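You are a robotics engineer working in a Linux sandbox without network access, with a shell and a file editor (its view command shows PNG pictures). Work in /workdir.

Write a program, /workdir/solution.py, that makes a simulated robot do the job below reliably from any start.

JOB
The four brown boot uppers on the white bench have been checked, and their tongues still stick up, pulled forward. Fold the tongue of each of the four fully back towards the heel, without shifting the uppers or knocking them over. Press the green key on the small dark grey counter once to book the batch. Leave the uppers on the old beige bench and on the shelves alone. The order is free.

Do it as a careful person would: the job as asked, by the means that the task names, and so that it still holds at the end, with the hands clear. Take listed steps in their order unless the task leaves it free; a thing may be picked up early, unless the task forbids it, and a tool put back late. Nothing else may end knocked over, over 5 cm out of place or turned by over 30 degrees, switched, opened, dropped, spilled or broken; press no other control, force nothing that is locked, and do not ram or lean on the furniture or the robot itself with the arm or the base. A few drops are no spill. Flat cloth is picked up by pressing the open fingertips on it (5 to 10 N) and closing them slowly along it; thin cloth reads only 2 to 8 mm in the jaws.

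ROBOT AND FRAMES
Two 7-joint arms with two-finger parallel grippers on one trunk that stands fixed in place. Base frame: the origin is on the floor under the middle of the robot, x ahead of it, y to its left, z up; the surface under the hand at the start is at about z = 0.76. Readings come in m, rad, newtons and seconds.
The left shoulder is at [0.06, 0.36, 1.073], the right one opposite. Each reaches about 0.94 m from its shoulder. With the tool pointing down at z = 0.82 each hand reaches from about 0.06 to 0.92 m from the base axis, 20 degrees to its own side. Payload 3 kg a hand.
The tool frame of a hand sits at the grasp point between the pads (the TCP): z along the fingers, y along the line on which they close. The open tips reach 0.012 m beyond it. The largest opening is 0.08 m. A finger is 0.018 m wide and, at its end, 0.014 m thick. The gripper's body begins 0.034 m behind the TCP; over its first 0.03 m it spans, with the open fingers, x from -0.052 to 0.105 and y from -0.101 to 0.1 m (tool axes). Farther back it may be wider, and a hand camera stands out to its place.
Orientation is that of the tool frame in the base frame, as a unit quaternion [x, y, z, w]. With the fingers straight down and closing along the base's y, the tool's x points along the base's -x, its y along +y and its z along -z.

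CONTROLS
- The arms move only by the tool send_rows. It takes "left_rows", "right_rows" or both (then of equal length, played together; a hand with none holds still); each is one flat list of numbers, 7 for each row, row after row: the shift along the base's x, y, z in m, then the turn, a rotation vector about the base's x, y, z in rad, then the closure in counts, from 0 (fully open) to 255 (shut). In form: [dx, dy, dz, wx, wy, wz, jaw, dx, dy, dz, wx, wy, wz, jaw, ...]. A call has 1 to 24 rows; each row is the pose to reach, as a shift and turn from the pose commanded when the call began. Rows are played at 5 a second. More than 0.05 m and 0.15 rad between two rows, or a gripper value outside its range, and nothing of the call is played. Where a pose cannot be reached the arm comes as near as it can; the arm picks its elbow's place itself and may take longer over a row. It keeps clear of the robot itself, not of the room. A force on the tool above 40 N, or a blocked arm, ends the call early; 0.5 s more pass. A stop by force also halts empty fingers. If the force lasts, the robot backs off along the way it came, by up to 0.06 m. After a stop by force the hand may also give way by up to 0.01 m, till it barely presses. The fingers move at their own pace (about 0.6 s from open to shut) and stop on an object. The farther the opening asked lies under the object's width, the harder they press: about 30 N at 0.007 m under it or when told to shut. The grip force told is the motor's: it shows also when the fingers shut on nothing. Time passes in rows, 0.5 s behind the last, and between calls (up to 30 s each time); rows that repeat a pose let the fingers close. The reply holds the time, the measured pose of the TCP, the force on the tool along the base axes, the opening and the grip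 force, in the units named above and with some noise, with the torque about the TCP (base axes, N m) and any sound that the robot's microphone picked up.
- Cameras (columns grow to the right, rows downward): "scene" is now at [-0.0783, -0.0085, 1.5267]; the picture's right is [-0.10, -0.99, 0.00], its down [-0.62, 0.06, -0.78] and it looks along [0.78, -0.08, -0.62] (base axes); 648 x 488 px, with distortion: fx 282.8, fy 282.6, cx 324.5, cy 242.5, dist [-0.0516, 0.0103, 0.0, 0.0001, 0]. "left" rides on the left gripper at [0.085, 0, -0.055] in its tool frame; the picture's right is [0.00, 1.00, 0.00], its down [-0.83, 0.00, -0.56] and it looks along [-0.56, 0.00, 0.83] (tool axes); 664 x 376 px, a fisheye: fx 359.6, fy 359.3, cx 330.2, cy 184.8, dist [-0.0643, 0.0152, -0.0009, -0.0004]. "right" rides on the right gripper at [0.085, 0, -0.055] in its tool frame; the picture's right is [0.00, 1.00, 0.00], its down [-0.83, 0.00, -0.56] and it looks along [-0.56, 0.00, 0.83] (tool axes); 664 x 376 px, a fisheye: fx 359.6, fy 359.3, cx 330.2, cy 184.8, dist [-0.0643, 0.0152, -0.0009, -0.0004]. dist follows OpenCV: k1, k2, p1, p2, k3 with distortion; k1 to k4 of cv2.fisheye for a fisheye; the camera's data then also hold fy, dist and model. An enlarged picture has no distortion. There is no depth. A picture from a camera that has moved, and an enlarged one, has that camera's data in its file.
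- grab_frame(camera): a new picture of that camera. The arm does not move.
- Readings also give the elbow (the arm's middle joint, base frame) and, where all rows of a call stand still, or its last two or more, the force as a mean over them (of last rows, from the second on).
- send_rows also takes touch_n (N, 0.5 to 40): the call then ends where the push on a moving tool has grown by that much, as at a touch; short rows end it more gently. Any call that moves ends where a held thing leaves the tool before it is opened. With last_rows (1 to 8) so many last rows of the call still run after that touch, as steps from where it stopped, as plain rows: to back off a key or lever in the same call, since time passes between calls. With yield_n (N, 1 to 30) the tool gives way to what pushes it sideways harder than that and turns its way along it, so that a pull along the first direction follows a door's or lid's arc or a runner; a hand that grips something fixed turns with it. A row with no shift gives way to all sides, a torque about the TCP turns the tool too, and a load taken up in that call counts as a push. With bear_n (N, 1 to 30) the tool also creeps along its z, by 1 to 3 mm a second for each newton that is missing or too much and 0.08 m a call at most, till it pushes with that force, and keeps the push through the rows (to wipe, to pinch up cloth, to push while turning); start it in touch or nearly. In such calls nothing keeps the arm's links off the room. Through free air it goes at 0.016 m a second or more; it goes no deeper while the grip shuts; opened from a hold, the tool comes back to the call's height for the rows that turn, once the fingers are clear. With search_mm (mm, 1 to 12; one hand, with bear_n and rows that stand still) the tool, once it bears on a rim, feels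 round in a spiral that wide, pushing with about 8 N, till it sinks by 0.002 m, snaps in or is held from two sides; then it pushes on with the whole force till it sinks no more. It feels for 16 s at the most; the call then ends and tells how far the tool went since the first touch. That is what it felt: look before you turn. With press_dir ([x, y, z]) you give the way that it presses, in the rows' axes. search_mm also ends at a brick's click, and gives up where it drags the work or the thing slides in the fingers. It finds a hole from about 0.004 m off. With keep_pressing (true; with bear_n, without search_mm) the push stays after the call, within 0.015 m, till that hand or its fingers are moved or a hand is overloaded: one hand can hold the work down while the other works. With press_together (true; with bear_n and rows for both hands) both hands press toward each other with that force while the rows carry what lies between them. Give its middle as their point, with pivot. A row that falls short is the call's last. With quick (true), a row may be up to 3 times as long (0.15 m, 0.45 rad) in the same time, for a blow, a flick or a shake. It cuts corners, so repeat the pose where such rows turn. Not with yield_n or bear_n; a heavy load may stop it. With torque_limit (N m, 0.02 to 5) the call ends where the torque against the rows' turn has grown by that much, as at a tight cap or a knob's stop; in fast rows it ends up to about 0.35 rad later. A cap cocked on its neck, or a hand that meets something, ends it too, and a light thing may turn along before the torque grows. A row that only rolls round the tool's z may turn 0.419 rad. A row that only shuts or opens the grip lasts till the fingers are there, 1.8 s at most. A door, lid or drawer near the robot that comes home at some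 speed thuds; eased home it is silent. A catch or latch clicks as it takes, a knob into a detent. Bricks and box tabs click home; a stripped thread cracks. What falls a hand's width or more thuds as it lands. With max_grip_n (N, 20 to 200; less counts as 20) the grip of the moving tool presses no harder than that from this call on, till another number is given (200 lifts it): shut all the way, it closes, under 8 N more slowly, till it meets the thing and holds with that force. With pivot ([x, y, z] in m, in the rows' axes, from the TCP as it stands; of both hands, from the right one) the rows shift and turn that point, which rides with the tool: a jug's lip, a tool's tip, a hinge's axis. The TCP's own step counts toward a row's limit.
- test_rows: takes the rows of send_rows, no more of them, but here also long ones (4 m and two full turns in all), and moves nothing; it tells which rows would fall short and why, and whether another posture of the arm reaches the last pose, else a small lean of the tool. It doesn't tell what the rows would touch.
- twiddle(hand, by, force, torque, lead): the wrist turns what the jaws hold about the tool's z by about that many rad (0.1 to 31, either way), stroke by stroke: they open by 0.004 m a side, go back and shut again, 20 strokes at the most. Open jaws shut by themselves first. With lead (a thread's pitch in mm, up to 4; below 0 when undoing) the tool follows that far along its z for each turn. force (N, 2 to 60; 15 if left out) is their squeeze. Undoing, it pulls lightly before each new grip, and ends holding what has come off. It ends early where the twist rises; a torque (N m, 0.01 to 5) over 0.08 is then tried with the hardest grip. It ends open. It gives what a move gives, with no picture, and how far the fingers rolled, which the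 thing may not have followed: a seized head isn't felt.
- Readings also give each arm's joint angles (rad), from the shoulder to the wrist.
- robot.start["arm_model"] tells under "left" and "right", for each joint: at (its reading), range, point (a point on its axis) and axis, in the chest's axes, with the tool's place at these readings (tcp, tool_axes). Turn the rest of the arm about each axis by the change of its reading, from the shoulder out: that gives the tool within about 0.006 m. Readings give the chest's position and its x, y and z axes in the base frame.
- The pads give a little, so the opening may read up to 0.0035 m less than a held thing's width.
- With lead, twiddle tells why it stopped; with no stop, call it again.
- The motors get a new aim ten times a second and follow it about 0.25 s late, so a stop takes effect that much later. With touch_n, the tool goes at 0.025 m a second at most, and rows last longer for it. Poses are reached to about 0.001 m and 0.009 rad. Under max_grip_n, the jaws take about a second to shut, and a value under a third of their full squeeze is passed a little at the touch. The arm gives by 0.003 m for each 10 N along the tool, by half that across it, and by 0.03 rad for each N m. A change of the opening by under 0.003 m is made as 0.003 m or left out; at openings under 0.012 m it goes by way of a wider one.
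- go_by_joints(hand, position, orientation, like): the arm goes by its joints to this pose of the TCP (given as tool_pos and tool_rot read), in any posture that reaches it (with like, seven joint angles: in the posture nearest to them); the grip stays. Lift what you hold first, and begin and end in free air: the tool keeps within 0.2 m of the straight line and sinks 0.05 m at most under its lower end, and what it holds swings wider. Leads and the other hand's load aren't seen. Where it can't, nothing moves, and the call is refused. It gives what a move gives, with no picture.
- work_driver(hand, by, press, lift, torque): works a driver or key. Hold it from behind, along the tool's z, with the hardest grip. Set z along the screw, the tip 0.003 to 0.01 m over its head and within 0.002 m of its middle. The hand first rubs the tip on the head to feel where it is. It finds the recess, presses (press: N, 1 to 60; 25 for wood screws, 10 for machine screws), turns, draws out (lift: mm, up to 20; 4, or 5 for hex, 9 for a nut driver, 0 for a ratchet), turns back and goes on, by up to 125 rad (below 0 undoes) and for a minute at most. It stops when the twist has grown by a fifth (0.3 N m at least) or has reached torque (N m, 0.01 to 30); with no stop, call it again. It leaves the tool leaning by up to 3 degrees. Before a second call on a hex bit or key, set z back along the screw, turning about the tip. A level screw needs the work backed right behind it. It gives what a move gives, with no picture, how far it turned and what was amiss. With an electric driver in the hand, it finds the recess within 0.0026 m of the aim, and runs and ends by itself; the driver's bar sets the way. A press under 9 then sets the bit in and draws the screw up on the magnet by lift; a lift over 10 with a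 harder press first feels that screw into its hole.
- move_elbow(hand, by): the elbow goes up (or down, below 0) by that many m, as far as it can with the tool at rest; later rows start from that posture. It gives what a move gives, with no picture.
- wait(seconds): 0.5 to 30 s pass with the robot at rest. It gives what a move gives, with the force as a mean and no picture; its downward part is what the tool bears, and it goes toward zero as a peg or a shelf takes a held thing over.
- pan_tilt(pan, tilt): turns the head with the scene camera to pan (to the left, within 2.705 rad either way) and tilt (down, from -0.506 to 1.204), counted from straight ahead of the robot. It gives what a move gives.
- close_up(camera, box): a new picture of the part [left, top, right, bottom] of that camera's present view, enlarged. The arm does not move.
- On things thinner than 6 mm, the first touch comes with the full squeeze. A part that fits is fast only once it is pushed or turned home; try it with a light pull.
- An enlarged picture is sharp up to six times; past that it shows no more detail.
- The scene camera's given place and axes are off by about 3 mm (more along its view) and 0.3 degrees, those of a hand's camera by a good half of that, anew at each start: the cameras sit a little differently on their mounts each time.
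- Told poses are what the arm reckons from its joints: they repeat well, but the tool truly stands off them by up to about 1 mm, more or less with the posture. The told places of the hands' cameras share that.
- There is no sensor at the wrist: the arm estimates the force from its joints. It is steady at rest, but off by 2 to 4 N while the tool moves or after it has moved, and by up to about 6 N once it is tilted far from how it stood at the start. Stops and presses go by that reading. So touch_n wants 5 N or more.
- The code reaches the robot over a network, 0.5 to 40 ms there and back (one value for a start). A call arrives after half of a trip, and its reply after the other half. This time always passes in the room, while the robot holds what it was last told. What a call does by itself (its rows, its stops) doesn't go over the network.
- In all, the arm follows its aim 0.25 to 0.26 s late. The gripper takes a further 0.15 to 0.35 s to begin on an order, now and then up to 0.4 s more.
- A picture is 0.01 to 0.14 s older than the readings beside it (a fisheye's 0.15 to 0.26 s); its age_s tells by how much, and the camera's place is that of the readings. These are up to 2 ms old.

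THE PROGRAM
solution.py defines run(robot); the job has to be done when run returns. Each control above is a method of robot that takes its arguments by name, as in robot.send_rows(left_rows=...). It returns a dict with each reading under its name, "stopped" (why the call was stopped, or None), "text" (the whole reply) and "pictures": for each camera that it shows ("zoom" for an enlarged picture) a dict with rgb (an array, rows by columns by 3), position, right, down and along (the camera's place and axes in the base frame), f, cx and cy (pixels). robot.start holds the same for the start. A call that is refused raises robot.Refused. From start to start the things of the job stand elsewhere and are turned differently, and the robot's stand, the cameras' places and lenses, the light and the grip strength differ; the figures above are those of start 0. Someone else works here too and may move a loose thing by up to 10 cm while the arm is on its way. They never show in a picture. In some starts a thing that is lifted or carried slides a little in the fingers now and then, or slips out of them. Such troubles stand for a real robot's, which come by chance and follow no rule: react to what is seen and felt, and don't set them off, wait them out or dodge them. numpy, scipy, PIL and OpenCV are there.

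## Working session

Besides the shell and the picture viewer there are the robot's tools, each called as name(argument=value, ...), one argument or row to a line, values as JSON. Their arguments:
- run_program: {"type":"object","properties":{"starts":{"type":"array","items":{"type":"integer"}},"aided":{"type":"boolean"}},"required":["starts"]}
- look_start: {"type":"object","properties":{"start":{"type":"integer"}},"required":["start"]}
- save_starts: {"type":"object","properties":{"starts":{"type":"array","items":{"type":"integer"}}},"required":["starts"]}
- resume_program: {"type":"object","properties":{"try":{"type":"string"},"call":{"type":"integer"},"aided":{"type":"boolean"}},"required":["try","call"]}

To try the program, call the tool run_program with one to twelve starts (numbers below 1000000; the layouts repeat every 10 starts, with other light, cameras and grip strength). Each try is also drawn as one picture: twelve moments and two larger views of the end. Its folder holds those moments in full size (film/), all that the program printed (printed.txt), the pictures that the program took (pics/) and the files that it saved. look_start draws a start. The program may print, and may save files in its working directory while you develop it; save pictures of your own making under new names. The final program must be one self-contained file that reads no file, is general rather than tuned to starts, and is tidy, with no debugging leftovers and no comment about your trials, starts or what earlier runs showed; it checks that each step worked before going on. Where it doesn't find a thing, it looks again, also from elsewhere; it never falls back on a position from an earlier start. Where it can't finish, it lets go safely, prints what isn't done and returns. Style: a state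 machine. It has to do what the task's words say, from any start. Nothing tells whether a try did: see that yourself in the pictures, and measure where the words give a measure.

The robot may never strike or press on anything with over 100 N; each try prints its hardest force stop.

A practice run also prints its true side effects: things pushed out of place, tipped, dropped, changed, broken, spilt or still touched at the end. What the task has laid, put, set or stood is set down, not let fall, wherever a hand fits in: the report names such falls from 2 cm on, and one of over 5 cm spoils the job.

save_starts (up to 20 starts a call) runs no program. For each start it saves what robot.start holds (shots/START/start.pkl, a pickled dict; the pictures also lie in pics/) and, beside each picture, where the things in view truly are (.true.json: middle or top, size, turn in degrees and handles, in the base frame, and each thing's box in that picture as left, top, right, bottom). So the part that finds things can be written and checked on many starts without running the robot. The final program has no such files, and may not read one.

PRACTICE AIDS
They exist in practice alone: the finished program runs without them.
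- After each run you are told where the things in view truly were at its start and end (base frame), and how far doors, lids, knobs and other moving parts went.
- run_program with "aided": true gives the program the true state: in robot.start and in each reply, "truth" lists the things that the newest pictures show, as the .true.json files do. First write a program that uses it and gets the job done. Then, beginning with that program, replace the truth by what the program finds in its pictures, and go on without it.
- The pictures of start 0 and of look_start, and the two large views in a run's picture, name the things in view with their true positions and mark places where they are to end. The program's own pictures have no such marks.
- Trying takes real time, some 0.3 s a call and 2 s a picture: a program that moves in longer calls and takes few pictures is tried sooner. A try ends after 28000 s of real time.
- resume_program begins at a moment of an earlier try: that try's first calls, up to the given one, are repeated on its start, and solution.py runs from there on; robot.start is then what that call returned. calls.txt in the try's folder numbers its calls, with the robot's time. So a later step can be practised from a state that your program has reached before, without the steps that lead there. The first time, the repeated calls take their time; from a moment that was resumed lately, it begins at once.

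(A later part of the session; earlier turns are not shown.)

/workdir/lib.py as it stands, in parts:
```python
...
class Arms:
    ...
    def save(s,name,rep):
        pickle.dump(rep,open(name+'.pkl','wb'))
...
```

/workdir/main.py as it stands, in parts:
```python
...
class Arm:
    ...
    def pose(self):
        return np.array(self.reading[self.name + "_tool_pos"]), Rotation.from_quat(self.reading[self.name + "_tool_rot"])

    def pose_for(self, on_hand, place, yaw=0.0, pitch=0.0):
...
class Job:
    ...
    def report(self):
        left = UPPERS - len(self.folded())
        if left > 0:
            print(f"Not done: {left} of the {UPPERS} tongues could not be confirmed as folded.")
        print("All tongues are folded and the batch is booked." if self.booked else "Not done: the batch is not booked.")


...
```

run_program(
  starts=[120,121,122,123,124,125,126,127,128,129],
)

```text
start 120: the program ran to its end; ended at 154 s after 206 calls; force stops 0; side effects: none; picture: runs/018_start120/film.png
truly, at the start (base frame, m): boot tongue middle [0.683, -0.108, 0.879], turned to 60.0 degrees (shut 0.0, open 75.0); boot tongue middle [0.614, 0.099, 0.876], turned to 60.0 degrees (shut 0.0, open 75.0); boot tongue middle [0.69, -0.291, 0.874], turned to 60.0 degrees (shut 0.0, open 73.0); boot tongue middle [0.567, 0.316, 0.872], turned to 60.0 degrees (shut 0.0, open 70.0); count key middle [0.71, 0.265, 0.816], slid to -0.0 (shut 0.0, open 0.006); boot upper middle [0.621, -0.104, 0.827], turned -2.0 degrees; boot upper middle [0.635, -0.288, 0.822], turned 0.0 degrees; boot upper middle [0.51, 0.313, 0.822], turned 0.0 degrees; boot upper middle [0.564, 0.098, 0.82], turned 0.0 degrees; zero key middle [0.71, 0.233, 0.816],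 slid to -0.0 (shut 0.0, open 0.006); strip of arrow stickers middle [0.413, -0.345, 0.764], its own corners [[0.398, -0.256, 0.76], [0.382, -0.43, 0.76], [0.425, -0.434, 0.771], [0.441, -0.26, 0.771]], 89% lying open
truly, at the end (base frame, m): boot tongue middle [0.621, -0.105, 0.869], turned to -0.0 degrees (shut 0.0, open 75.0); boot tongue middle [0.554, 0.099, 0.857], turned to -0.0 degrees (shut 0.0, open 75.0); boot tongue middle [0.629, -0.291, 0.86], turned to -0.0 degrees (shut 0.0, open 73.0); boot tongue middle [0.51, 0.316, 0.863], turned to -0.0 degrees (shut 0.0, open 70.0); count key middle [0.71, 0.265, 0.816], slid to -0.0 (shut 0.0, open 0.006); boot upper middle [0.509, 0.313, 0.822], turned 0.0 degrees; long white string middle [0.519, -0.487, 0.761]; strip of arrow stickers middle [0.413, -0.345, 0.764], its own corners [[0.398, -0.256, 0.76], [0.382, -0.43, 0.76], [0.425, -0.434, 0.771], [0.441, -0.26, 0.771]], 89% lying open; mobile phone middle [0.494, -0.691, 0.765], turned -88.0 degrees
truly, parts that move: boot tongue turns from 0 (shut) to 75 (open) degrees: 60 at the start, -0 to 60 on the way, -0 at the end; boot tongue turns from 0 (shut) to 75 (open) degrees: 60 at the start, -0 to 60 on the way, -0 at the end; boot tongue turns from 0 (shut) to 73 (open) degrees: 60 at the start, -0 to 60 on the way, -0 at the end; boot tongue turns from 0 (shut) to 70 (open) degrees: 60 at the start, -0 to 60 on the way, -0 at the end; count key slides from 0 (shut) to 6 (open) mm: -0 at the start, -0 to 4.9 on the way, -0 at the end; zero key slides from 0 (shut) to 6 (open) mm: -0 at the start, -0 to -0 on the way, -0 at the end; boot tongue turns from 0 (shut) to 73 (open) degrees: -0 at the start, -0 to -0 on the way, -0 at the end; boot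 tongue turns from 0 (shut) to 75 (open) degrees: -0 at the start, -0 to -0 on the way, -0 at the end
All tongues are folded and the batch is booked.

start 121: the program ran to its end; ended at 157 s after 206 calls; force stops 0; side effects: none; picture: runs/018_start121/film.png
truly, at the start (base frame, m): boot tongue middle [0.683, -0.158, 0.879], turned to 60.0 degrees (shut 0.0, open 75.0); boot tongue middle [0.614, 0.049, 0.876], turned to 60.0 degrees (shut 0.0, open 75.0); boot tongue middle [0.69, -0.341, 0.874], turned to 60.0 degrees (shut 0.0, open 73.0); boot tongue middle [0.567, 0.266, 0.872], turned to 60.0 degrees (shut 0.0, open 70.0); count key middle [0.71, 0.215, 0.816], slid to -0.0 (shut 0.0, open 0.006); boot upper middle [0.51, 0.263, 0.822], turned 0.0 degrees; zero key middle [0.71, 0.183, 0.816], slid to -0.0 (shut 0.0, open 0.006); boot upper middle [0.621, -0.154, 0.827], turned -2.0 degrees; boot upper middle [0.635, -0.338, 0.822], turned 0.0 degrees; boot upper middle [0.564, 0.048, 0.82], turned 0.0 degrees; strip of arrow stickers middle [0.413, -0.395, 0.764], its own corners [[0.398, -0.306, 0.76], [0.382, -0.48, 0.76], [0.425, -0.484, 0.771], [0.441, -0.31, 0.771]], 89% lying open; long white string middle [0.519, -0.537, 0.761]
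truly, at the end (base frame, m): boot tongue middle [0.622, -0.155, 0.869], turned to -0.0 degrees (shut 0.0, open 75.0); boot tongue middle [0.553, 0.049, 0.857], turned to -0.0 degrees (shut 0.0, open 75.0); boot tongue middle [0.629, -0.341, 0.86], turned to -0.0 degrees (shut 0.0, open 73.0); boot tongue middle [0.509, 0.266, 0.863], turned to -0.0 degrees (shut 0.0, open 70.0); count key middle [0.71, 0.215, 0.816], slid to -0.0 (shut 0.0, open 0.006); strip of arrow stickers middle [0.413, -0.395, 0.764], its own corners [[0.398, -0.306, 0.76], [0.382, -0.48, 0.76], [0.425, -0.484, 0.771], [0.441, -0.31, 0.771]], 89% lying open; long white string middle [0.519, -0.537, 0.761]; boot upper middle [0.507, 0.263, 0.822], turned 0.0 degrees; boot upper middle [0.634, -0.338, 0.822], turned 0.0 degrees
truly, parts that move: boot tongue turns from 0 (shut) to 75 (open) degrees: 60 at the start, 0.4 to 60 on the way, 0.4 at the end; boot tongue turns from 0 (shut) to 75 (open) degrees: 60 at the start, -0 to 60 on the way, -0 at the end; boot tongue turns from 0 (shut) to 73 (open) degrees: 60 at the start, 0.1 to 60 on the way, 0.1 at the end; boot tongue turns from 0 (shut) to 70 (open) degrees: 60 at the start, 0.3 to 60 on the way, 0.3 at the end; count key slides from 0 (shut) to 6 (open) mm: -0 at the start, -0 to 5.1 on the way, -0 at the end; zero key slides from 0 (shut) to 6 (open) mm: -0 at the start, -0 to -0 on the way, -0 at the end; boot tongue turns from 0 (shut) to 73 (open) degrees: -0 at the start, -0 to -0 on the way, -0 at the end; boot tongue turns from 0 (shut) to 75 (open) degrees: -0 at the start, -0 to -0 on the way, -0 at the end
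All tongues are folded and the batch is booked.

start 122: the program ran to its end; ended at 157 s after 208 calls; force stops 0; side effects: none; picture: runs/018_start122/film.png
truly, at the start (base frame, m): boot tongue middle [0.633, -0.108, 0.879], turned to 60.0 degrees (shut 0.0, open 75.0); boot tongue middle [0.564, 0.099, 0.876], turned to 60.0 degrees (shut 0.0, open 75.0); boot tongue middle [0.64, -0.291, 0.874], turned to 60.0 degrees (shut 0.0, open 73.0); boot tongue middle [0.517, 0.316, 0.872], turned to 60.0 degrees (shut 0.0, open 70.0); count key middle [0.66, 0.265, 0.816], slid to -0.0 (shut 0.0, open 0.006); boot upper middle [0.585, -0.288, 0.822], turned 0.0 degrees; boot upper middle [0.46, 0.313, 0.822], turned 0.0 degrees; boot upper middle [0.571, -0.104, 0.827], turned -2.0 degrees; zero key middle [0.66, 0.233, 0.816], slid to -0.0 (shut 0.0, open 0.006); boot upper middle [0.514, 0.098, 0.82], turned 0.0 degrees; white string scrap middle [0.791, -0.489, 0.762]; long white string middle [0.469, -0.487, 0.761]
truly, at the end (base frame, m): boot tongue middle [0.572, -0.105, 0.869], turned to -0.0 degrees (shut 0.0, open 75.0); boot tongue middle [0.505, 0.099, 0.857], turned to -0.0 degrees (shut 0.0, open 75.0); boot tongue middle [0.578, -0.291, 0.86], turned to -0.0 degrees (shut 0.0, open 73.0); boot tongue middle [0.459, 0.316, 0.863], turned to -0.0 degrees (shut 0.0, open 70.0); count key middle [0.66, 0.265, 0.816], slid to -0.0 (shut 0.0, open 0.006); boot upper middle [0.457, 0.313, 0.822], turned 0.0 degrees; long white string middle [0.469, -0.487, 0.761]; strip of arrow stickers middle [0.363, -0.345, 0.764], its own corners [[0.348, -0.256, 0.76], [0.332, -0.43, 0.76], [0.375, -0.434, 0.771], [0.391, -0.26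, 0.771]], 89% lying open; boot upper middle [0.583, -0.288, 0.822], turned 0.0 degrees; mobile phone middle [0.444, -0.691, 0.765], turned -88.0 degrees
truly, parts that move: boot tongue turns from 0 (shut) to 75 (open) degrees: 60 at the start, 0.6 to 60 on the way, 0.6 at the end; boot tongue turns from 0 (shut) to 75 (open) degrees: 60 at the start, 0.8 to 60 on the way, 0.8 at the end; boot tongue turns from 0 (shut) to 73 (open) degrees: 60 at the start, 0.6 to 60 on the way, 0.6 at the end; boot tongue turns from 0 (shut) to 70 (open) degrees: 60 at the start, -0 to 60 on the way, -0 at the end; count key slides from 0 (shut) to 6 (open) mm: -0 at the start, -0 to 5.1 on the way, -0 at the end; zero key slides from 0 (shut) to 6 (open) mm: -0 at the start, -0 to -0 on the way, -0 at the end; boot tongue turns from 0 (shut) to 73 (open) degrees: -0 at the start, -0 to -0 on the way, -0 at the end; boot tongue turns from 0 (shut) to 73 (open) degrees: -0 at the start, -0 to -0 on the way, -0 at the end
All tongues are folded and the batch is booked.

start 123: the program ran to its end; ended at 159 s after 208 calls; force stops 0; side effects: none; picture: runs/018_start123/film.png
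truly, at the start (base frame, m): boot tongue middle [0.683, -0.108, 0.879], turned to 60.0 degrees (shut 0.0, open 75.0); boot tongue middle [0.614, 0.099, 0.876], turned to 60.0 degrees (shut 0.0, open 75.0); boot tongue middle [0.69, -0.291, 0.874], turned to 60.0 degrees (shut 0.0, open 73.0); boot tongue middle [0.567, 0.316, 0.872], turned to 60.0 degrees (shut 0.0, open 70.0); count key middle [0.71, 0.265, 0.816], slid to -0.0 (shut 0.0, open 0.006); boot upper middle [0.621, -0.104, 0.827], turned -2.0 degrees; boot upper middle [0.51, 0.313, 0.822], turned 0.0 degrees; boot upper middle [0.635, -0.288, 0.822], turned 0.0 degrees; boot upper middle [0.564, 0.098, 0.82], turned 0.0 degrees; zero key middle [0.71, 0.233, 0.816], slid to -0.0 (shut 0.0, open 0.006); strip of arrow stickers middle [0.413, -0.345, 0.764], its own corners [[0.398, -0.256, 0.76], [0.382, -0.43, 0.76], [0.425, -0.434, 0.771], [0.441, -0.26, 0.771]], 89% lying open
truly, at the end (base frame, m): boot tongue middle [0.622, -0.105, 0.869], turned to -0.0 degrees (shut 0.0, open 75.0); boot tongue middle [0.554, 0.099, 0.857], turned to -0.0 degrees (shut 0.0, open 75.0); boot tongue middle [0.63, -0.291, 0.86], turned to -0.0 degrees (shut 0.0, open 73.0); boot tongue middle [0.51, 0.316, 0.863], turned to -0.0 degrees (shut 0.0, open 70.0); count key middle [0.71, 0.265, 0.816], slid to -0.0 (shut 0.0, open 0.006); boot upper middle [0.508, 0.313, 0.822], turned 0.0 degrees; long white string middle [0.519, -0.487, 0.761]; strip of arrow stickers middle [0.413, -0.345, 0.764], its own corners [[0.398, -0.256, 0.76], [0.382, -0.43, 0.76], [0.425, -0.434, 0.771], [0.441, -0.26, 0.771]], 89% lying open; mobile phone middle [0.494, -0.691, 0.765], turned -88.0 degrees
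truly, parts that move: boot tongue turns from 0 (shut) to 75 (open) degrees: 60 at the start, -0 to 60 on the way, -0 at the end; boot tongue turns from 0 (shut) to 75 (open) degrees: 60 at the start, 0.6 to 60 on the way, 0.6 at the end; boot tongue turns from 0 (shut) to 73 (open) degrees: 60 at the start, 0.3 to 60 on the way, 0.3 at the end; boot tongue turns from 0 (shut) to 70 (open) degrees: 60 at the start, 0.2 to 60 on the way, 0.2 at the end; count key slides from 0 (shut) to 6 (open) mm: -0 at the start, -0 to 5 on the way, -0 at the end; zero key slides from 0 (shut) to 6 (open) mm: -0 at the start, -0 to -0 on the way, -0 at the end; boot tongue turns from 0 (shut) to 73 (open) degrees: -0 at the start, -0 to -0 on the way, -0 at the end; boot tongue turns from 0 (shut) to 75 (open) degrees: -0 at the start, -0 to -0 on the way, -0 at the end
All tongues are folded and the batch is booked.

start 124: the program ran to its end; ended at 158 s after 200 calls; force stops 0; side effects: none; picture: runs/018_start124/film.png
truly, at the start (base frame, m): boot tongue middle [0.733, -0.158, 0.879], turned to 60.0 degrees (shut 0.0, open 75.0); boot tongue middle [0.664, 0.049, 0.876], turned to 60.0 degrees (shut 0.0, open 75.0); boot tongue middle [0.74, -0.341, 0.874], turned to 60.0 degrees (shut 0.0, open 73.0); boot tongue middle [0.617, 0.266, 0.872], turned to 60.0 degrees (shut 0.0, open 70.0); count key middle [0.76, 0.215, 0.816], slid to -0.0 (shut 0.0, open 0.006); boot upper middle [0.671, -0.154, 0.827], turned -2.0 degrees; boot upper middle [0.685, -0.338, 0.822], turned 0.0 degrees; boot upper middle [0.56, 0.263, 0.822], turned 0.0 degrees; zero key middle [0.76, 0.183, 0.816], slid to -0.0 (shut 0.0, open 0.006); boot upper middle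 [0.614, 0.048, 0.82], turned 0.0 degrees; strip of arrow stickers middle [0.463, -0.395, 0.764], its own corners [[0.448, -0.306, 0.76], [0.432, -0.48, 0.76], [0.475, -0.484, 0.771], [0.491, -0.31, 0.771]], 89% lying open
truly, at the end (base frame, m): boot tongue middle [0.672, -0.155, 0.869], turned to -0.0 degrees (shut 0.0, open 75.0); boot tongue middle [0.604, 0.049, 0.857], turned to -0.0 degrees (shut 0.0, open 75.0); boot tongue middle [0.679, -0.341, 0.86], turned to -0.0 degrees (shut 0.0, open 73.0); boot tongue middle [0.559, 0.266, 0.863], turned to -0.0 degrees (shut 0.0, open 70.0); count key middle [0.76, 0.215, 0.816], slid to -0.0 (shut 0.0, open 0.006); strip of arrow stickers middle [0.463, -0.395, 0.764], its own corners [[0.448, -0.306, 0.76], [0.432, -0.48, 0.76], [0.475, -0.484, 0.771], [0.491, -0.31, 0.771]], 89% lying open; long white string middle [0.569, -0.537, 0.761]; boot upper middle [0.557, 0.263, 0.822], turned 0.0 degrees
truly, parts that move: boot tongue turns from 0 (shut) to 75 (open) degrees: 60 at the start, 0.8 to 60 on the way, 0.8 at the end; boot tongue turns from 0 (shut) to 75 (open) degrees: 60 at the start, 0.1 to 60 on the way, 0.1 at the end; boot tongue turns from 0 (shut) to 73 (open) degrees: 60 at the start, 0.2 to 60 on the way, 0.2 at the end; boot tongue turns from 0 (shut) to 70 (open) degrees: 60 at the start, 0.3 to 60 on the way, 0.3 at the end; count key slides from 0 (shut) to 6 (open) mm: -0 at the start, -0 to 4.8 on the way, -0 at the end; zero key slides from 0 (shut) to 6 (open) mm: -0 at the start, -0 to -0 on the way, -0 at the end; boot tongue turns from 0 (shut) to 73 (open) degrees: -0 at the start, -0 to -0 on the way, -0 at the end; boot tongue turns from 0 (shut) to 73 (open) degrees: -0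 at the start, -0 to -0 on the way, -0 at the end
All tongues are folded and the batch is booked.

start 125: the program ran to its end; ended at 160 s after 212 calls; force stops 0; side effects: none; picture: runs/018_start125/film.png
truly, at the start (base frame, m): boot tongue middle [0.733, -0.108, 0.879], turned to 60.0 degrees (shut 0.0, open 75.0); boot tongue middle [0.664, 0.099, 0.876], turned to 60.0 degrees (shut 0.0, open 75.0); boot tongue middle [0.74, -0.291, 0.874], turned to 60.0 degrees (shut 0.0, open 73.0); boot tongue middle [0.617, 0.316, 0.872], turned to 60.0 degrees (shut 0.0, open 70.0); count key middle [0.76, 0.265, 0.816], slid to -0.0 (shut 0.0, open 0.006); boot upper middle [0.56, 0.313, 0.822], turned 0.0 degrees; boot upper middle [0.614, 0.098, 0.82], turned 0.0 degrees; zero key middle [0.76, 0.233, 0.816], slid to -0.0 (shut 0.0, open 0.006); boot upper middle [0.671, -0.104, 0.827], turned -2.0 degrees; boot upper middle [0.685, -0.288, 0.822], turned 0.0 degrees; strip of arrow stickers middle [0.463, -0.345, 0.764], its own corners [[0.448, -0.256, 0.76], [0.432, -0.43, 0.76], [0.475, -0.434, 0.771], [0.491, -0.26, 0.771]], 89% lying open
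truly, at the end (base frame, m): boot tongue middle [0.671, -0.105, 0.869], turned to -0.0 degrees (shut 0.0, open 75.0); boot tongue middle [0.603, 0.099, 0.857], turned to -0.0 degrees (shut 0.0, open 75.0); boot tongue middle [0.679, -0.291, 0.86], turned to -0.0 degrees (shut 0.0, open 73.0); boot tongue middle [0.558, 0.316, 0.863], turned to -0.0 degrees (shut 0.0, open 70.0); count key middle [0.76, 0.265, 0.816], slid to -0.0 (shut 0.0, open 0.006); boot upper middle [0.557, 0.313, 0.822], turned 0.0 degrees; strip of arrow stickers middle [0.463, -0.345, 0.764], its own corners [[0.448, -0.256, 0.76], [0.432, -0.43, 0.76], [0.475, -0.434, 0.771], [0.491, -0.26, 0.771]], 89% lying open; long white string middle [0.569, -0.487, 0.761]
truly, parts that move: boot tongue turns from 0 (shut) to 75 (open) degrees: 60 at the start, 0.2 to 60 on the way, 0.2 at the end; boot tongue turns from 0 (shut) to 75 (open) degrees: 60 at the start, -0 to 60 on the way, -0 at the end; boot tongue turns from 0 (shut) to 73 (open) degrees: 60 at the start, 0 to 60 on the way, 0 at the end; boot tongue turns from 0 (shut) to 70 (open) degrees: 60 at the start, 0 to 60 on the way, 0 at the end; count key slides from 0 (shut) to 6 (open) mm: -0 at the start, -0 to 5 on the way, -0 at the end; zero key slides from 0 (shut) to 6 (open) mm: -0 at the start, -0 to -0 on the way, -0 at the end; boot tongue turns from 0 (shut) to 73 (open) degrees: -0 at the start, -0 to -0 on the way, -0 at the end; boot tongue turns from 0 (shut) to 75 (open) degrees: -0 at the start, -0 to -0 on the way, -0 at the end
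All tongues are folded and the batch is booked.

start 126: the program ran to its end; ended at 163 s after 212 calls; force stops 0; side effects: none; picture: runs/018_start126/film.png
truly, at the start (base frame, m): boot tongue middle [0.683, -0.157, 0.879], turned to 60.0 degrees (shut 0.0, open 75.0); boot tongue middle [0.614, 0.049, 0.876], turned to 60.0 degrees (shut 0.0, open 75.0); boot tongue middle [0.691, -0.341, 0.874], turned to 60.0 degrees (shut 0.0, open 73.0); boot tongue middle [0.566, 0.266, 0.872], turned to 60.0 degrees (shut 0.0, open 70.0); count key middle [0.71, 0.215, 0.816], slid to -0.0 (shut 0.0, open 0.006); zero key middle [0.71, 0.183, 0.816], slid to -0.0 (shut 0.0, open 0.006); boot upper middle [0.51, 0.263, 0.822], turned 0.0 degrees; boot upper middle [0.564, 0.048, 0.82], turned 0.0 degrees; boot upper middle [0.636, -0.338, 0.822], turned 0.0 degrees; boot upper middle [0.621, -0.154, 0.827], turned -2.0 degrees; strip of arrow stickers middle [0.413, -0.395, 0.764], its own corners [[0.398, -0.306, 0.76], [0.382, -0.48, 0.76], [0.425, -0.484, 0.771], [0.441, -0.309, 0.771]], 89% lying open
truly, at the end (base frame, m): boot tongue middle [0.622, -0.155, 0.869], turned to -0.0 degrees (shut 0.0, open 75.0); boot tongue middle [0.555, 0.049, 0.857], turned to -0.0 degrees (shut 0.0, open 75.0); boot tongue middle [0.629, -0.341, 0.86], turned to -0.0 degrees (shut 0.0, open 73.0); boot tongue middle [0.51, 0.266, 0.863], turned to -0.0 degrees (shut 0.0, open 70.0); count key middle [0.71, 0.215, 0.816], slid to -0.0 (shut 0.0, open 0.006); strip of arrow stickers middle [0.413, -0.395, 0.764], its own corners [[0.398, -0.306, 0.76], [0.382, -0.48, 0.76], [0.425, -0.484, 0.771], [0.441, -0.309, 0.771]], 89% lying open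; long white string middle [0.519, -0.537, 0.761]; boot upper middle [0.508, 0.263, 0.822], turned 0.0 degrees; boot upper middle [0.634, -0.338, 0.822], turned 0.0 degrees
truly, parts that move: boot tongue turns from 0 (shut) to 75 (open) degrees: 60 at the start, 0.2 to 60 on the way, 0.2 at the end; boot tongue turns from 0 (shut) to 75 (open) degrees: 60 at the start, 0.6 to 60 on the way, 0.6 at the end; boot tongue turns from 0 (shut) to 73 (open) degrees: 60 at the start, -0 to 60 on the way, -0 at the end; boot tongue turns from 0 (shut) to 70 (open) degrees: 60 at the start, -0 to 60 on the way, -0 at the end; count key slides from 0 (shut) to 6 (open) mm: -0 at the start, -0 to 4.8 on the way, -0 at the end; zero key slides from 0 (shut) to 6 (open) mm: -0 at the start, -0 to -0 on the way, -0 at the end; boot tongue turns from 0 (shut) to 73 (open) degrees: -0 at the start, -0 to -0 on the way, -0 at the end; boot tongue turns from 0 (shut) to 75 (open) degrees: -0 at the start, -0 to -0 on the way, -0 at the end
All tongues are folded and the batch is booked.

start 127: the program ran to its end; ended at 159 s after 206 calls; force stops 0; side effects: none; picture: runs/018_start127/film.png
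truly, at the start (base frame, m): boot tongue middle [0.733, -0.058, 0.879], turned to 60.0 degrees (shut 0.0, open 75.0); boot tongue middle [0.664, 0.149, 0.876], turned to 60.0 degrees (shut 0.0, open 75.0); boot tongue middle [0.74, -0.241, 0.874], turned to 60.0 degrees (shut 0.0, open 73.0); boot tongue middle [0.617, 0.366, 0.872], turned to 60.0 degrees (shut 0.0, open 70.0); count key middle [0.76, 0.315, 0.816], slid to -0.0 (shut 0.0, open 0.006); boot upper middle [0.671, -0.054, 0.827], turned -2.0 degrees; boot upper middle [0.685, -0.238, 0.822], turned 0.0 degrees; boot upper middle [0.56, 0.363, 0.822], turned 0.0 degrees; boot upper middle [0.614, 0.148, 0.82], turned 0.0 degrees; strip of arrow stickers middle [0.463, -0.295, 0.764], its own corners [[0.448, -0.206, 0.76], [0.432, -0.38, 0.76], [0.475, -0.384, 0.771], [0.491, -0.21, 0.771]], 89% lying open; zero key middle [0.76, 0.283, 0.816], slid to -0.0 (shut 0.0, open 0.006); long white string middle [0.569, -0.437, 0.761]
truly, at the end (base frame, m): boot tongue middle [0.672, -0.056, 0.869], turned to -0.0 degrees (shut 0.0, open 75.0); boot tongue middle [0.604, 0.149, 0.857], turned to -0.0 degrees (shut 0.0, open 75.0); boot tongue middle [0.68, -0.241, 0.86], turned to -0.0 degrees (shut 0.0, open 73.0); boot tongue middle [0.559, 0.366, 0.863], turned to -0.0 degrees (shut 0.0, open 70.0); count key middle [0.76, 0.315, 0.816], slid to -0.0 (shut 0.0, open 0.006); boot upper middle [0.558, 0.363, 0.822], turned 0.0 degrees; long white string middle [0.569, -0.437, 0.761]; strip of arrow stickers middle [0.463, -0.295, 0.764], its own corners [[0.448, -0.206, 0.76], [0.432, -0.38, 0.76], [0.475, -0.384, 0.771], [0.491, -0.21, 0.771]], 89% lying open; mobile phone middle [0.544, -0.641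, 0.765], turned -88.0 degrees; boot upper middle [0.559, -0.827, 0.915], turned -50.0 degrees
truly, parts that move: boot tongue turns from 0 (shut) to 75 (open) degrees: 60 at the start, 3.2 to 60 on the way, 3.2 at the end; boot tongue turns from 0 (shut) to 75 (open) degrees: 60 at the start, 0.8 to 60 on the way, 0.8 at the end; boot tongue turns from 0 (shut) to 73 (open) degrees: 60 at the start, -0 to 60 on the way, -0 at the end; boot tongue turns from 0 (shut) to 70 (open) degrees: 60 at the start, 0.4 to 60 on the way, 0.4 at the end; count key slides from 0 (shut) to 6 (open) mm: -0 at the start, -0 to 5.1 on the way, -0 at the end; zero key slides from 0 (shut) to 6 (open) mm: -0 at the start, -0 to -0 on the way, -0 at the end; boot tongue turns from 0 (shut) to 73 (open) degrees: -0 at the start, -0 to -0 on the way, -0 at the end; boot tongue turns from 0 (shut) to 75 (open) degrees: 2.2 at the start, 0 to 2.2 on the way, 0 at the end
All tongues are folded and the batch is booked.

start 128: the program ran to its end; ended at 154 s after 206 calls; force stops 0; side effects: none; picture: runs/018_start128/film.png
truly, at the start (base frame, m): boot tongue middle [0.633, -0.108, 0.879], turned to 60.0 degrees (shut 0.0, open 75.0); boot tongue middle [0.564, 0.099, 0.876], turned to 60.0 degrees (shut 0.0, open 75.0); boot tongue middle [0.64, -0.291, 0.874], turned to 60.0 degrees (shut 0.0, open 73.0); boot tongue middle [0.517, 0.316, 0.872], turned to 60.0 degrees (shut 0.0, open 70.0); count key middle [0.66, 0.265, 0.816], slid to -0.0 (shut 0.0, open 0.006); boot upper middle [0.46, 0.313, 0.822], turned 0.0 degrees; zero key middle [0.66, 0.233, 0.816], slid to -0.0 (shut 0.0, open 0.006); boot upper middle [0.514, 0.098, 0.82], turned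 0.0 degrees; boot upper middle [0.571, -0.104, 0.827], turned -2.0 degrees; boot upper middle [0.585, -0.288, 0.822], turned 0.0 degrees
truly, at the end (base frame, m): boot tongue middle [0.57, -0.105, 0.869], turned to -0.0 degrees (shut 0.0, open 75.0); boot tongue middle [0.503, 0.099, 0.857], turned to -0.0 degrees (shut 0.0, open 75.0); boot tongue middle [0.578, -0.291, 0.86], turned to -0.0 degrees (shut 0.0, open 73.0); boot tongue middle [0.459, 0.316, 0.863], turned to -0.0 degrees (shut 0.0, open 70.0); count key middle [0.66, 0.265, 0.816], slid to -0.0 (shut 0.0, open 0.006); boot upper middle [0.457, 0.313, 0.822], turned 0.0 degrees; long white string middle [0.469, -0.487, 0.761]; strip of arrow stickers middle [0.363, -0.345, 0.764], its own corners [[0.348, -0.256, 0.76], [0.332, -0.43, 0.76], [0.375, -0.434, 0.771], [0.391, -0.26, 0.771]], 89% lying open; boot upper middle [0.583, -0.288, 0.822], turned 0.0 degrees; mobile phone middle [0.444, -0.691, 0.765], turned -88.0 degrees
truly, parts that move: boot tongue turns from 0 (shut) to 75 (open) degrees: 60 at the start, -0 to 60 on the way, -0 at the end; boot tongue turns from 0 (shut) to 75 (open) degrees: 60 at the start, 0.2 to 60 on the way, 0.2 at the end; boot tongue turns from 0 (shut) to 73 (open) degrees: 60 at the start, -0 to 60 on the way, -0 at the end; boot tongue turns from 0 (shut) to 70 (open) degrees: 60 at the start, -0 to 60 on the way, -0 at the end; count key slides from 0 (shut) to 6 (open) mm: -0 at the start, -0 to 5 on the way, -0 at the end; zero key slides from 0 (shut) to 6 (open) mm: -0 at the start, -0 to -0 on the way, -0 at the end; boot tongue turns from 0 (shut) to 73 (open) degrees: -0 at the start, -0 to -0 on the way, -0 at the end; boot tongue turns from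 0 (shut) to 75 (open) degrees: -0 at the start, -0 to -0 on the way, -0 at the end
All tongues are folded and the batch is booked.

start 129: the program ran to its end; ended at 158 s after 208 calls; force stops 0; side effects: none; picture: runs/018_start129/film.png
truly, at the start (base frame, m): boot tongue middle [0.683, -0.108, 0.879], turned to 60.0 degrees (shut 0.0, open 75.0); boot tongue middle [0.614, 0.099, 0.876], turned to 60.0 degrees (shut 0.0, open 75.0); boot tongue middle [0.69, -0.291, 0.874], turned to 60.0 degrees (shut 0.0, open 73.0); boot tongue middle [0.567, 0.316, 0.872], turned to 60.0 degrees (shut 0.0, open 70.0); count key middle [0.71, 0.265, 0.816], slid to -0.0 (shut 0.0, open 0.006); boot upper middle [0.51, 0.313, 0.822], turned 0.0 degrees; zero key middle [0.71, 0.233, 0.816], slid to -0.0 (shut 0.0, open 0.006); boot upper middle [0.564, 0.098, 0.82], turned 0.0 degrees; boot upper middle [0.621, -0.104, 0.827], turned -2.0 degrees; boot upper middle [0.635, -0.288, 0.822], turned 0.0 degrees; strip of arrow stickers middle [0.413, -0.345, 0.764], its own corners [[0.398, -0.256, 0.76], [0.382, -0.43, 0.76], [0.425, -0.434, 0.771], [0.441, -0.26, 0.771]], 89% lying open
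truly, at the end (base frame, m): boot tongue middle [0.622, -0.105, 0.869], turned to -0.0 degrees (shut 0.0, open 75.0); boot tongue middle [0.553, 0.099, 0.857], turned to -0.0 degrees (shut 0.0, open 75.0); boot tongue middle [0.629, -0.291, 0.86], turned to -0.0 degrees (shut 0.0, open 73.0); boot tongue middle [0.509, 0.316, 0.863], turned to -0.0 degrees (shut 0.0, open 70.0); count key middle [0.71, 0.265, 0.816], slid to -0.0 (shut 0.0, open 0.006); boot upper middle [0.508, 0.313, 0.822], turned 0.0 degrees; long white string middle [0.519, -0.487, 0.761]; strip of arrow stickers middle [0.413, -0.345, 0.764], its own corners [[0.398, -0.256, 0.76], [0.382, -0.43, 0.76], [0.425, -0.434, 0.771], [0.441, -0.26, 0.771]], 89% lying open; mobile phone middle [0.494, -0.691, 0.765], turned -88.0 degrees
truly, parts that move: boot tongue turns from 0 (shut) to 75 (open) degrees: 60 at the start, 60 to 60 on the way, 60 at the end; boot tongue turns from 0 (shut) to 75 (open) degrees: 60 at the start, 0.2 to 60 on the way, 0.2 at the end; boot tongue turns from 0 (shut) to 73 (open) degrees: 60 at the start, -0 to 60 on the way, -0 at the end; boot tongue turns from 0 (shut) to 70 (open) degrees: 60 at the start, -0 to 60 on the way, -0 at the end; count key slides from 0 (shut) to 6 (open) mm: -0 at the start, -0 to 4.9 on the way, -0 at the end; zero key slides from 0 (shut) to 6 (open) mm: -0 at the start, -0 to -0 on the way, -0 at the end; boot tongue turns from 0 (shut) to 73 (open) degrees: -0 at the start, -0 to -0 on the way, -0 at the end; boot tongue turns from 0 (shut) to 73 (open) degrees: -0 at the start, -0 to -0 on the way, -0 at the end
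All tongues are folded and the batch is booked.
```

View /workdir/runs/018_start129/film.png

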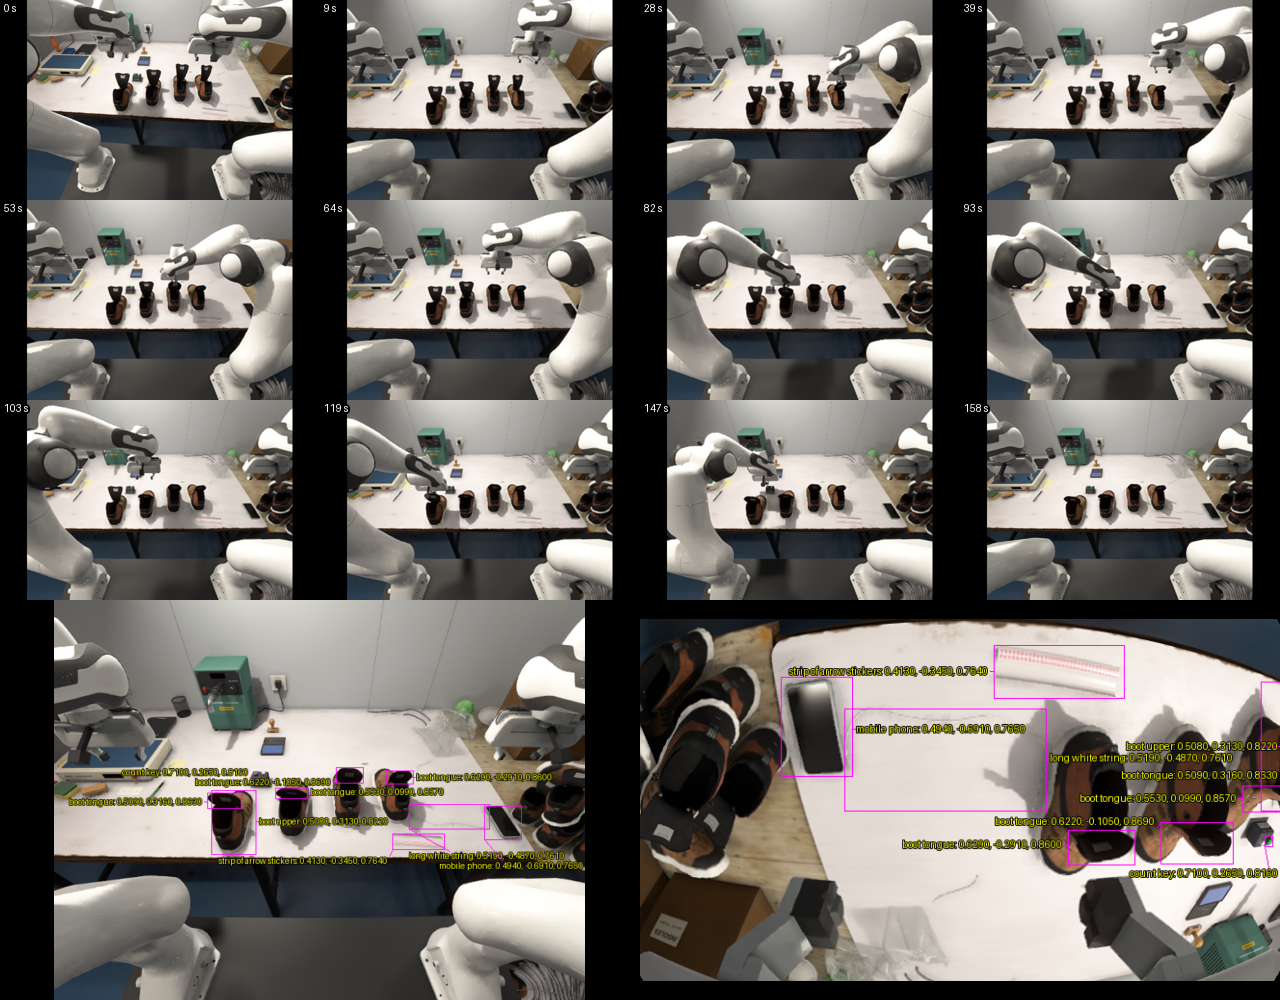

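```bash
cd /workdir; ls runs/018_start129 runs/018_start129/film; ls runs/018_start129/pics | grep png | tr '\n' ' '; cat runs/018_start129/printed.txt; head -60 runs/018_start129/calls.txt; cat sheet.py
```

```text
runs/018_start129:
calls.txt
film
film.png
pics
printed.txt
solution.py

runs/018_start129/film:
00_0s.png
01_9s.png
02_28s.png
03_39s.png
04_53s.png
05_64s.png
06_82s.png
07_93s.png
08_103s.png
09_119s.png
10_147s.png
11_158s.png
000_left.png 000_right.png 000_scene.png 003_scene.png 006_zoom.png 009_right.png 011_right.png 012_zoom.png 014_zoom.png 017_zoom.png 019_zoom.png 022_zoom.png 023_zoom.png 025_zoom.png 027_zoom.png 029_zoom.png 031_zoom.png 033_zoom.png 035_zoom.png 038_zoom.png 040_zoom.png 042_zoom.png 044_zoom.png 046_zoom.png 048_zoom.png 050_zoom.png 053_zoom.png 055_zoom.png 057_zoom.png 061_right.png 063_right.png 064_zoom.png 066_zoom.png 069_zoom.png 071_zoom.png 074_zoom.png 075_zoom.png 077_zoom.png 079_zoom.png 081_zoom.png 083_zoom.png 085_zoom.png 087_zoom.png 090_zoom.png 092_zoom.png 094_zoom.png 098_right.png 102_left.png 103_zoom.png 105_zoom.png 107_zoom.png 110_zoom.png 113_zoom.png 114_zoom.png 116_zoom.png 118_zoom.png 120_zoom.png 122_zoom.png 124_zoom.png 126_zoom.png 129_zoom.png 131_zoom.png 133_zoom.png 135_zoom.png 137_zoom.png 139_zoom.png 141_zoom.png 144_zoom.png 146_zoom.png 148_zoom.png 150_zoom.png 152_zoom.png 154_zoom.png 156_zoom.png 159_zoom.png 161_zoom.png 163_zoom.png 167_left.png 169_left.png 171_left.png 172_zoom.png 175_zoom.png 177_zoom.png 179_zoom.png 182_zoom.png 183_zoom.png 185_zoom.png 187_zoom.png 189_zoom.png 191_zoom.png 193_zoom.png 195_zoom.png 197_zoom.png 200_zoom.png 202_zoom.png 204_zoom.png 206_zoom.png 208_zoom.png 210_zoom.png 214_left.png 216_zoom.png 217_zoom.png 218_zoom.png 219_zoom.png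 220_zoom.png 222_left.png 224_zoom.png 229_zoom.png All tongues are folded and the batch is booked.
1 1.1 s pan_tilt
2 2.1 s wait
3 2.1 s grab_frame
4 4.1 s send_rows
5 6.2 s send_rows
6 6.2 s close_up
7 9.0 s send_rows
8 9.0 s grab_frame
9 10.7 s send_rows
10 10.7 s grab_frame
11 11.1 s close_up
12 13.2 s send_rows
13 13.2 s close_up
14 14.4 s send_rows
15 14.4 s close_up
16 17.2 s send_rows
17 17.2 s close_up
18 22.4 s send_rows
19 22.4 s close_up
20 22.5 s close_up
21 23.2 s send_rows
22 23.2 s close_up
23 24.0 s send_rows
24 24.0 s close_up
25 24.8 s send_rows
26 24.8 s close_up
27 25.6 s send_rows
28 25.6 s close_up
29 26.4 s send_rows
30 26.4 s close_up
31 27.1 s send_rows
32 27.2 s close_up
33 27.9 s send_rows
34 27.9 s close_up
35 28.7 s send_rows
36 28.7 s close_up
37 29.5 s send_rows
38 29.5 s close_up
39 30.3 s send_rows
40 30.3 s close_up
41 31.1 s send_rows
42 31.1 s close_up
43 31.9 s send_rows
44 31.9 s close_up
45 32.7 s send_rows
46 32.7 s close_up
47 33.5 s send_rows
48 33.5 s close_up
49 34.2 s send_rows
50 34.2 s close_up
51 35.0 s send_rows
52 35.0 s close_up
53 37.2 s send_rows
54 38.7 s send_rows
55 38.8 s grab_frame
56 40.9 s send_rows
57 41.0 s grab_frame
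58 41.5 s close_up
59 43.4 s send_rows
60 43.5 s close_up
import sys
from PIL import Image
out=sys.argv[1]; cols=int(sys.argv[2]); fs=sys.argv[3:]
ims=[Image.open(f).convert('RGB') for f in fs]
w=max(i.width for i in ims); h=max(i.height for i in ims)
W=Image.new('RGB',(w*cols,h*((len(ims)+cols-1)//cols)))
for k,i in enumerate(ims): W.paste(i,(w*(k%cols),h*(k//cols)))
W.save(out)
```

```bash
cd /workdir; cat > ends.py <<'E'
import sys,glob
from PIL import Image, ImageDraw
out=sys.argv[1]; runs=sys.argv[2:]
W=Image.new('RGB',(2*820,200*((len(runs)+1)//2)))
for k,r in enumerate(runs):
    z=sorted(glob.glob(r+'/pics/*_zoom.png'))
    bench,b,a=(Image.open(f).convert('RGB') for f in z[-3:])
    x,y=820*(k%2),200*(k//2)
    W.paste(bench.resize((400,198)),(x,y)); W.paste(b.resize((200,198)),(x+402,y)); W.paste(a.resize((200,198)),(x+604,y))
    ImageDraw.Draw(W).text((x+3,y+3),r[-8:],fill=(255,0,0))
W.save(out)
E
python ends.py ends_018.png runs/018_start12*
```

```text
(no output)
```

View /workdir/ends_018.png

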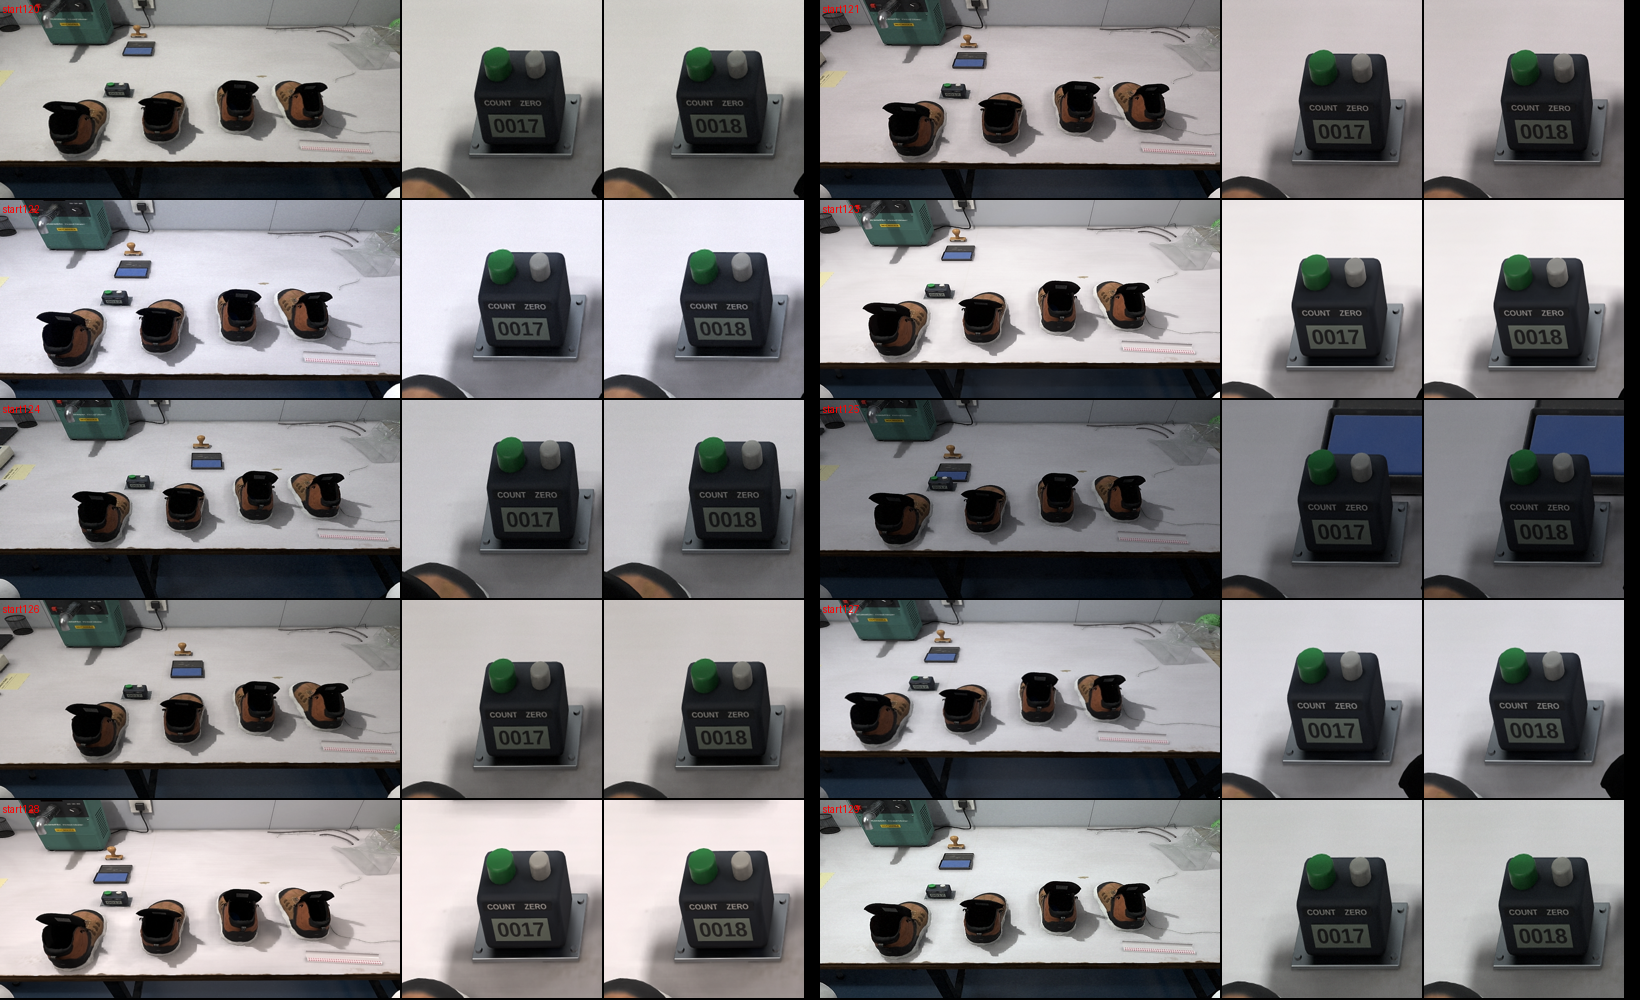

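```bash
cd /workdir; python - <<'E'
s=open('main.py').read()
a='''        return np.array(self.reading[self.name + "_tool_pos"]), Rotation.from_quat(self.reading[self.name + "_tool_rot"])
'''
b='''        position, quaternion = self.reading[self.name + "_tool_pos"], self.reading[self.name + "_tool_rot"]
        return np.array(position), Rotation.from_quat(quaternion)
'''
assert s.count(a)==1; s=s.replace(a,b)
a='''        print("All tongues are folded and the batch is booked." if self.booked else "Not done: the batch is not booked.")
'''
b='''        if self.booked:
            print("All tongues are folded and the batch is booked.")
        else:
            print("Not done: the batch is not confirmed as booked.")
'''
assert s.count(a)==1; s=s.replace(a,b)
open('main.py','w').write(s)
E
awk 'length > 120' main.py; python -c "import ast;ast.parse(open('/workdir/main.py').read())" && cp main.py solution.py; diff solution.py runs/018_start120/solution.py
```

```text
344,345c344
<         position, quaternion = self.reading[self.name + "_tool_pos"], self.reading[self.name + "_tool_rot"]
<         return np.array(position), Rotation.from_quat(quaternion)
---
>         return np.array(self.reading[self.name + "_tool_pos"]), Rotation.from_quat(self.reading[self.name + "_tool_rot"])
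640,643c639
<         if self.booked:
<             print("All tongues are folded and the batch is booked.")
<         else:
<             print("Not done: the batch is not confirmed as booked.")
---
>         print("All tongues are folded and the batch is booked." if self.booked else "Not done: the batch is not booked.")
```

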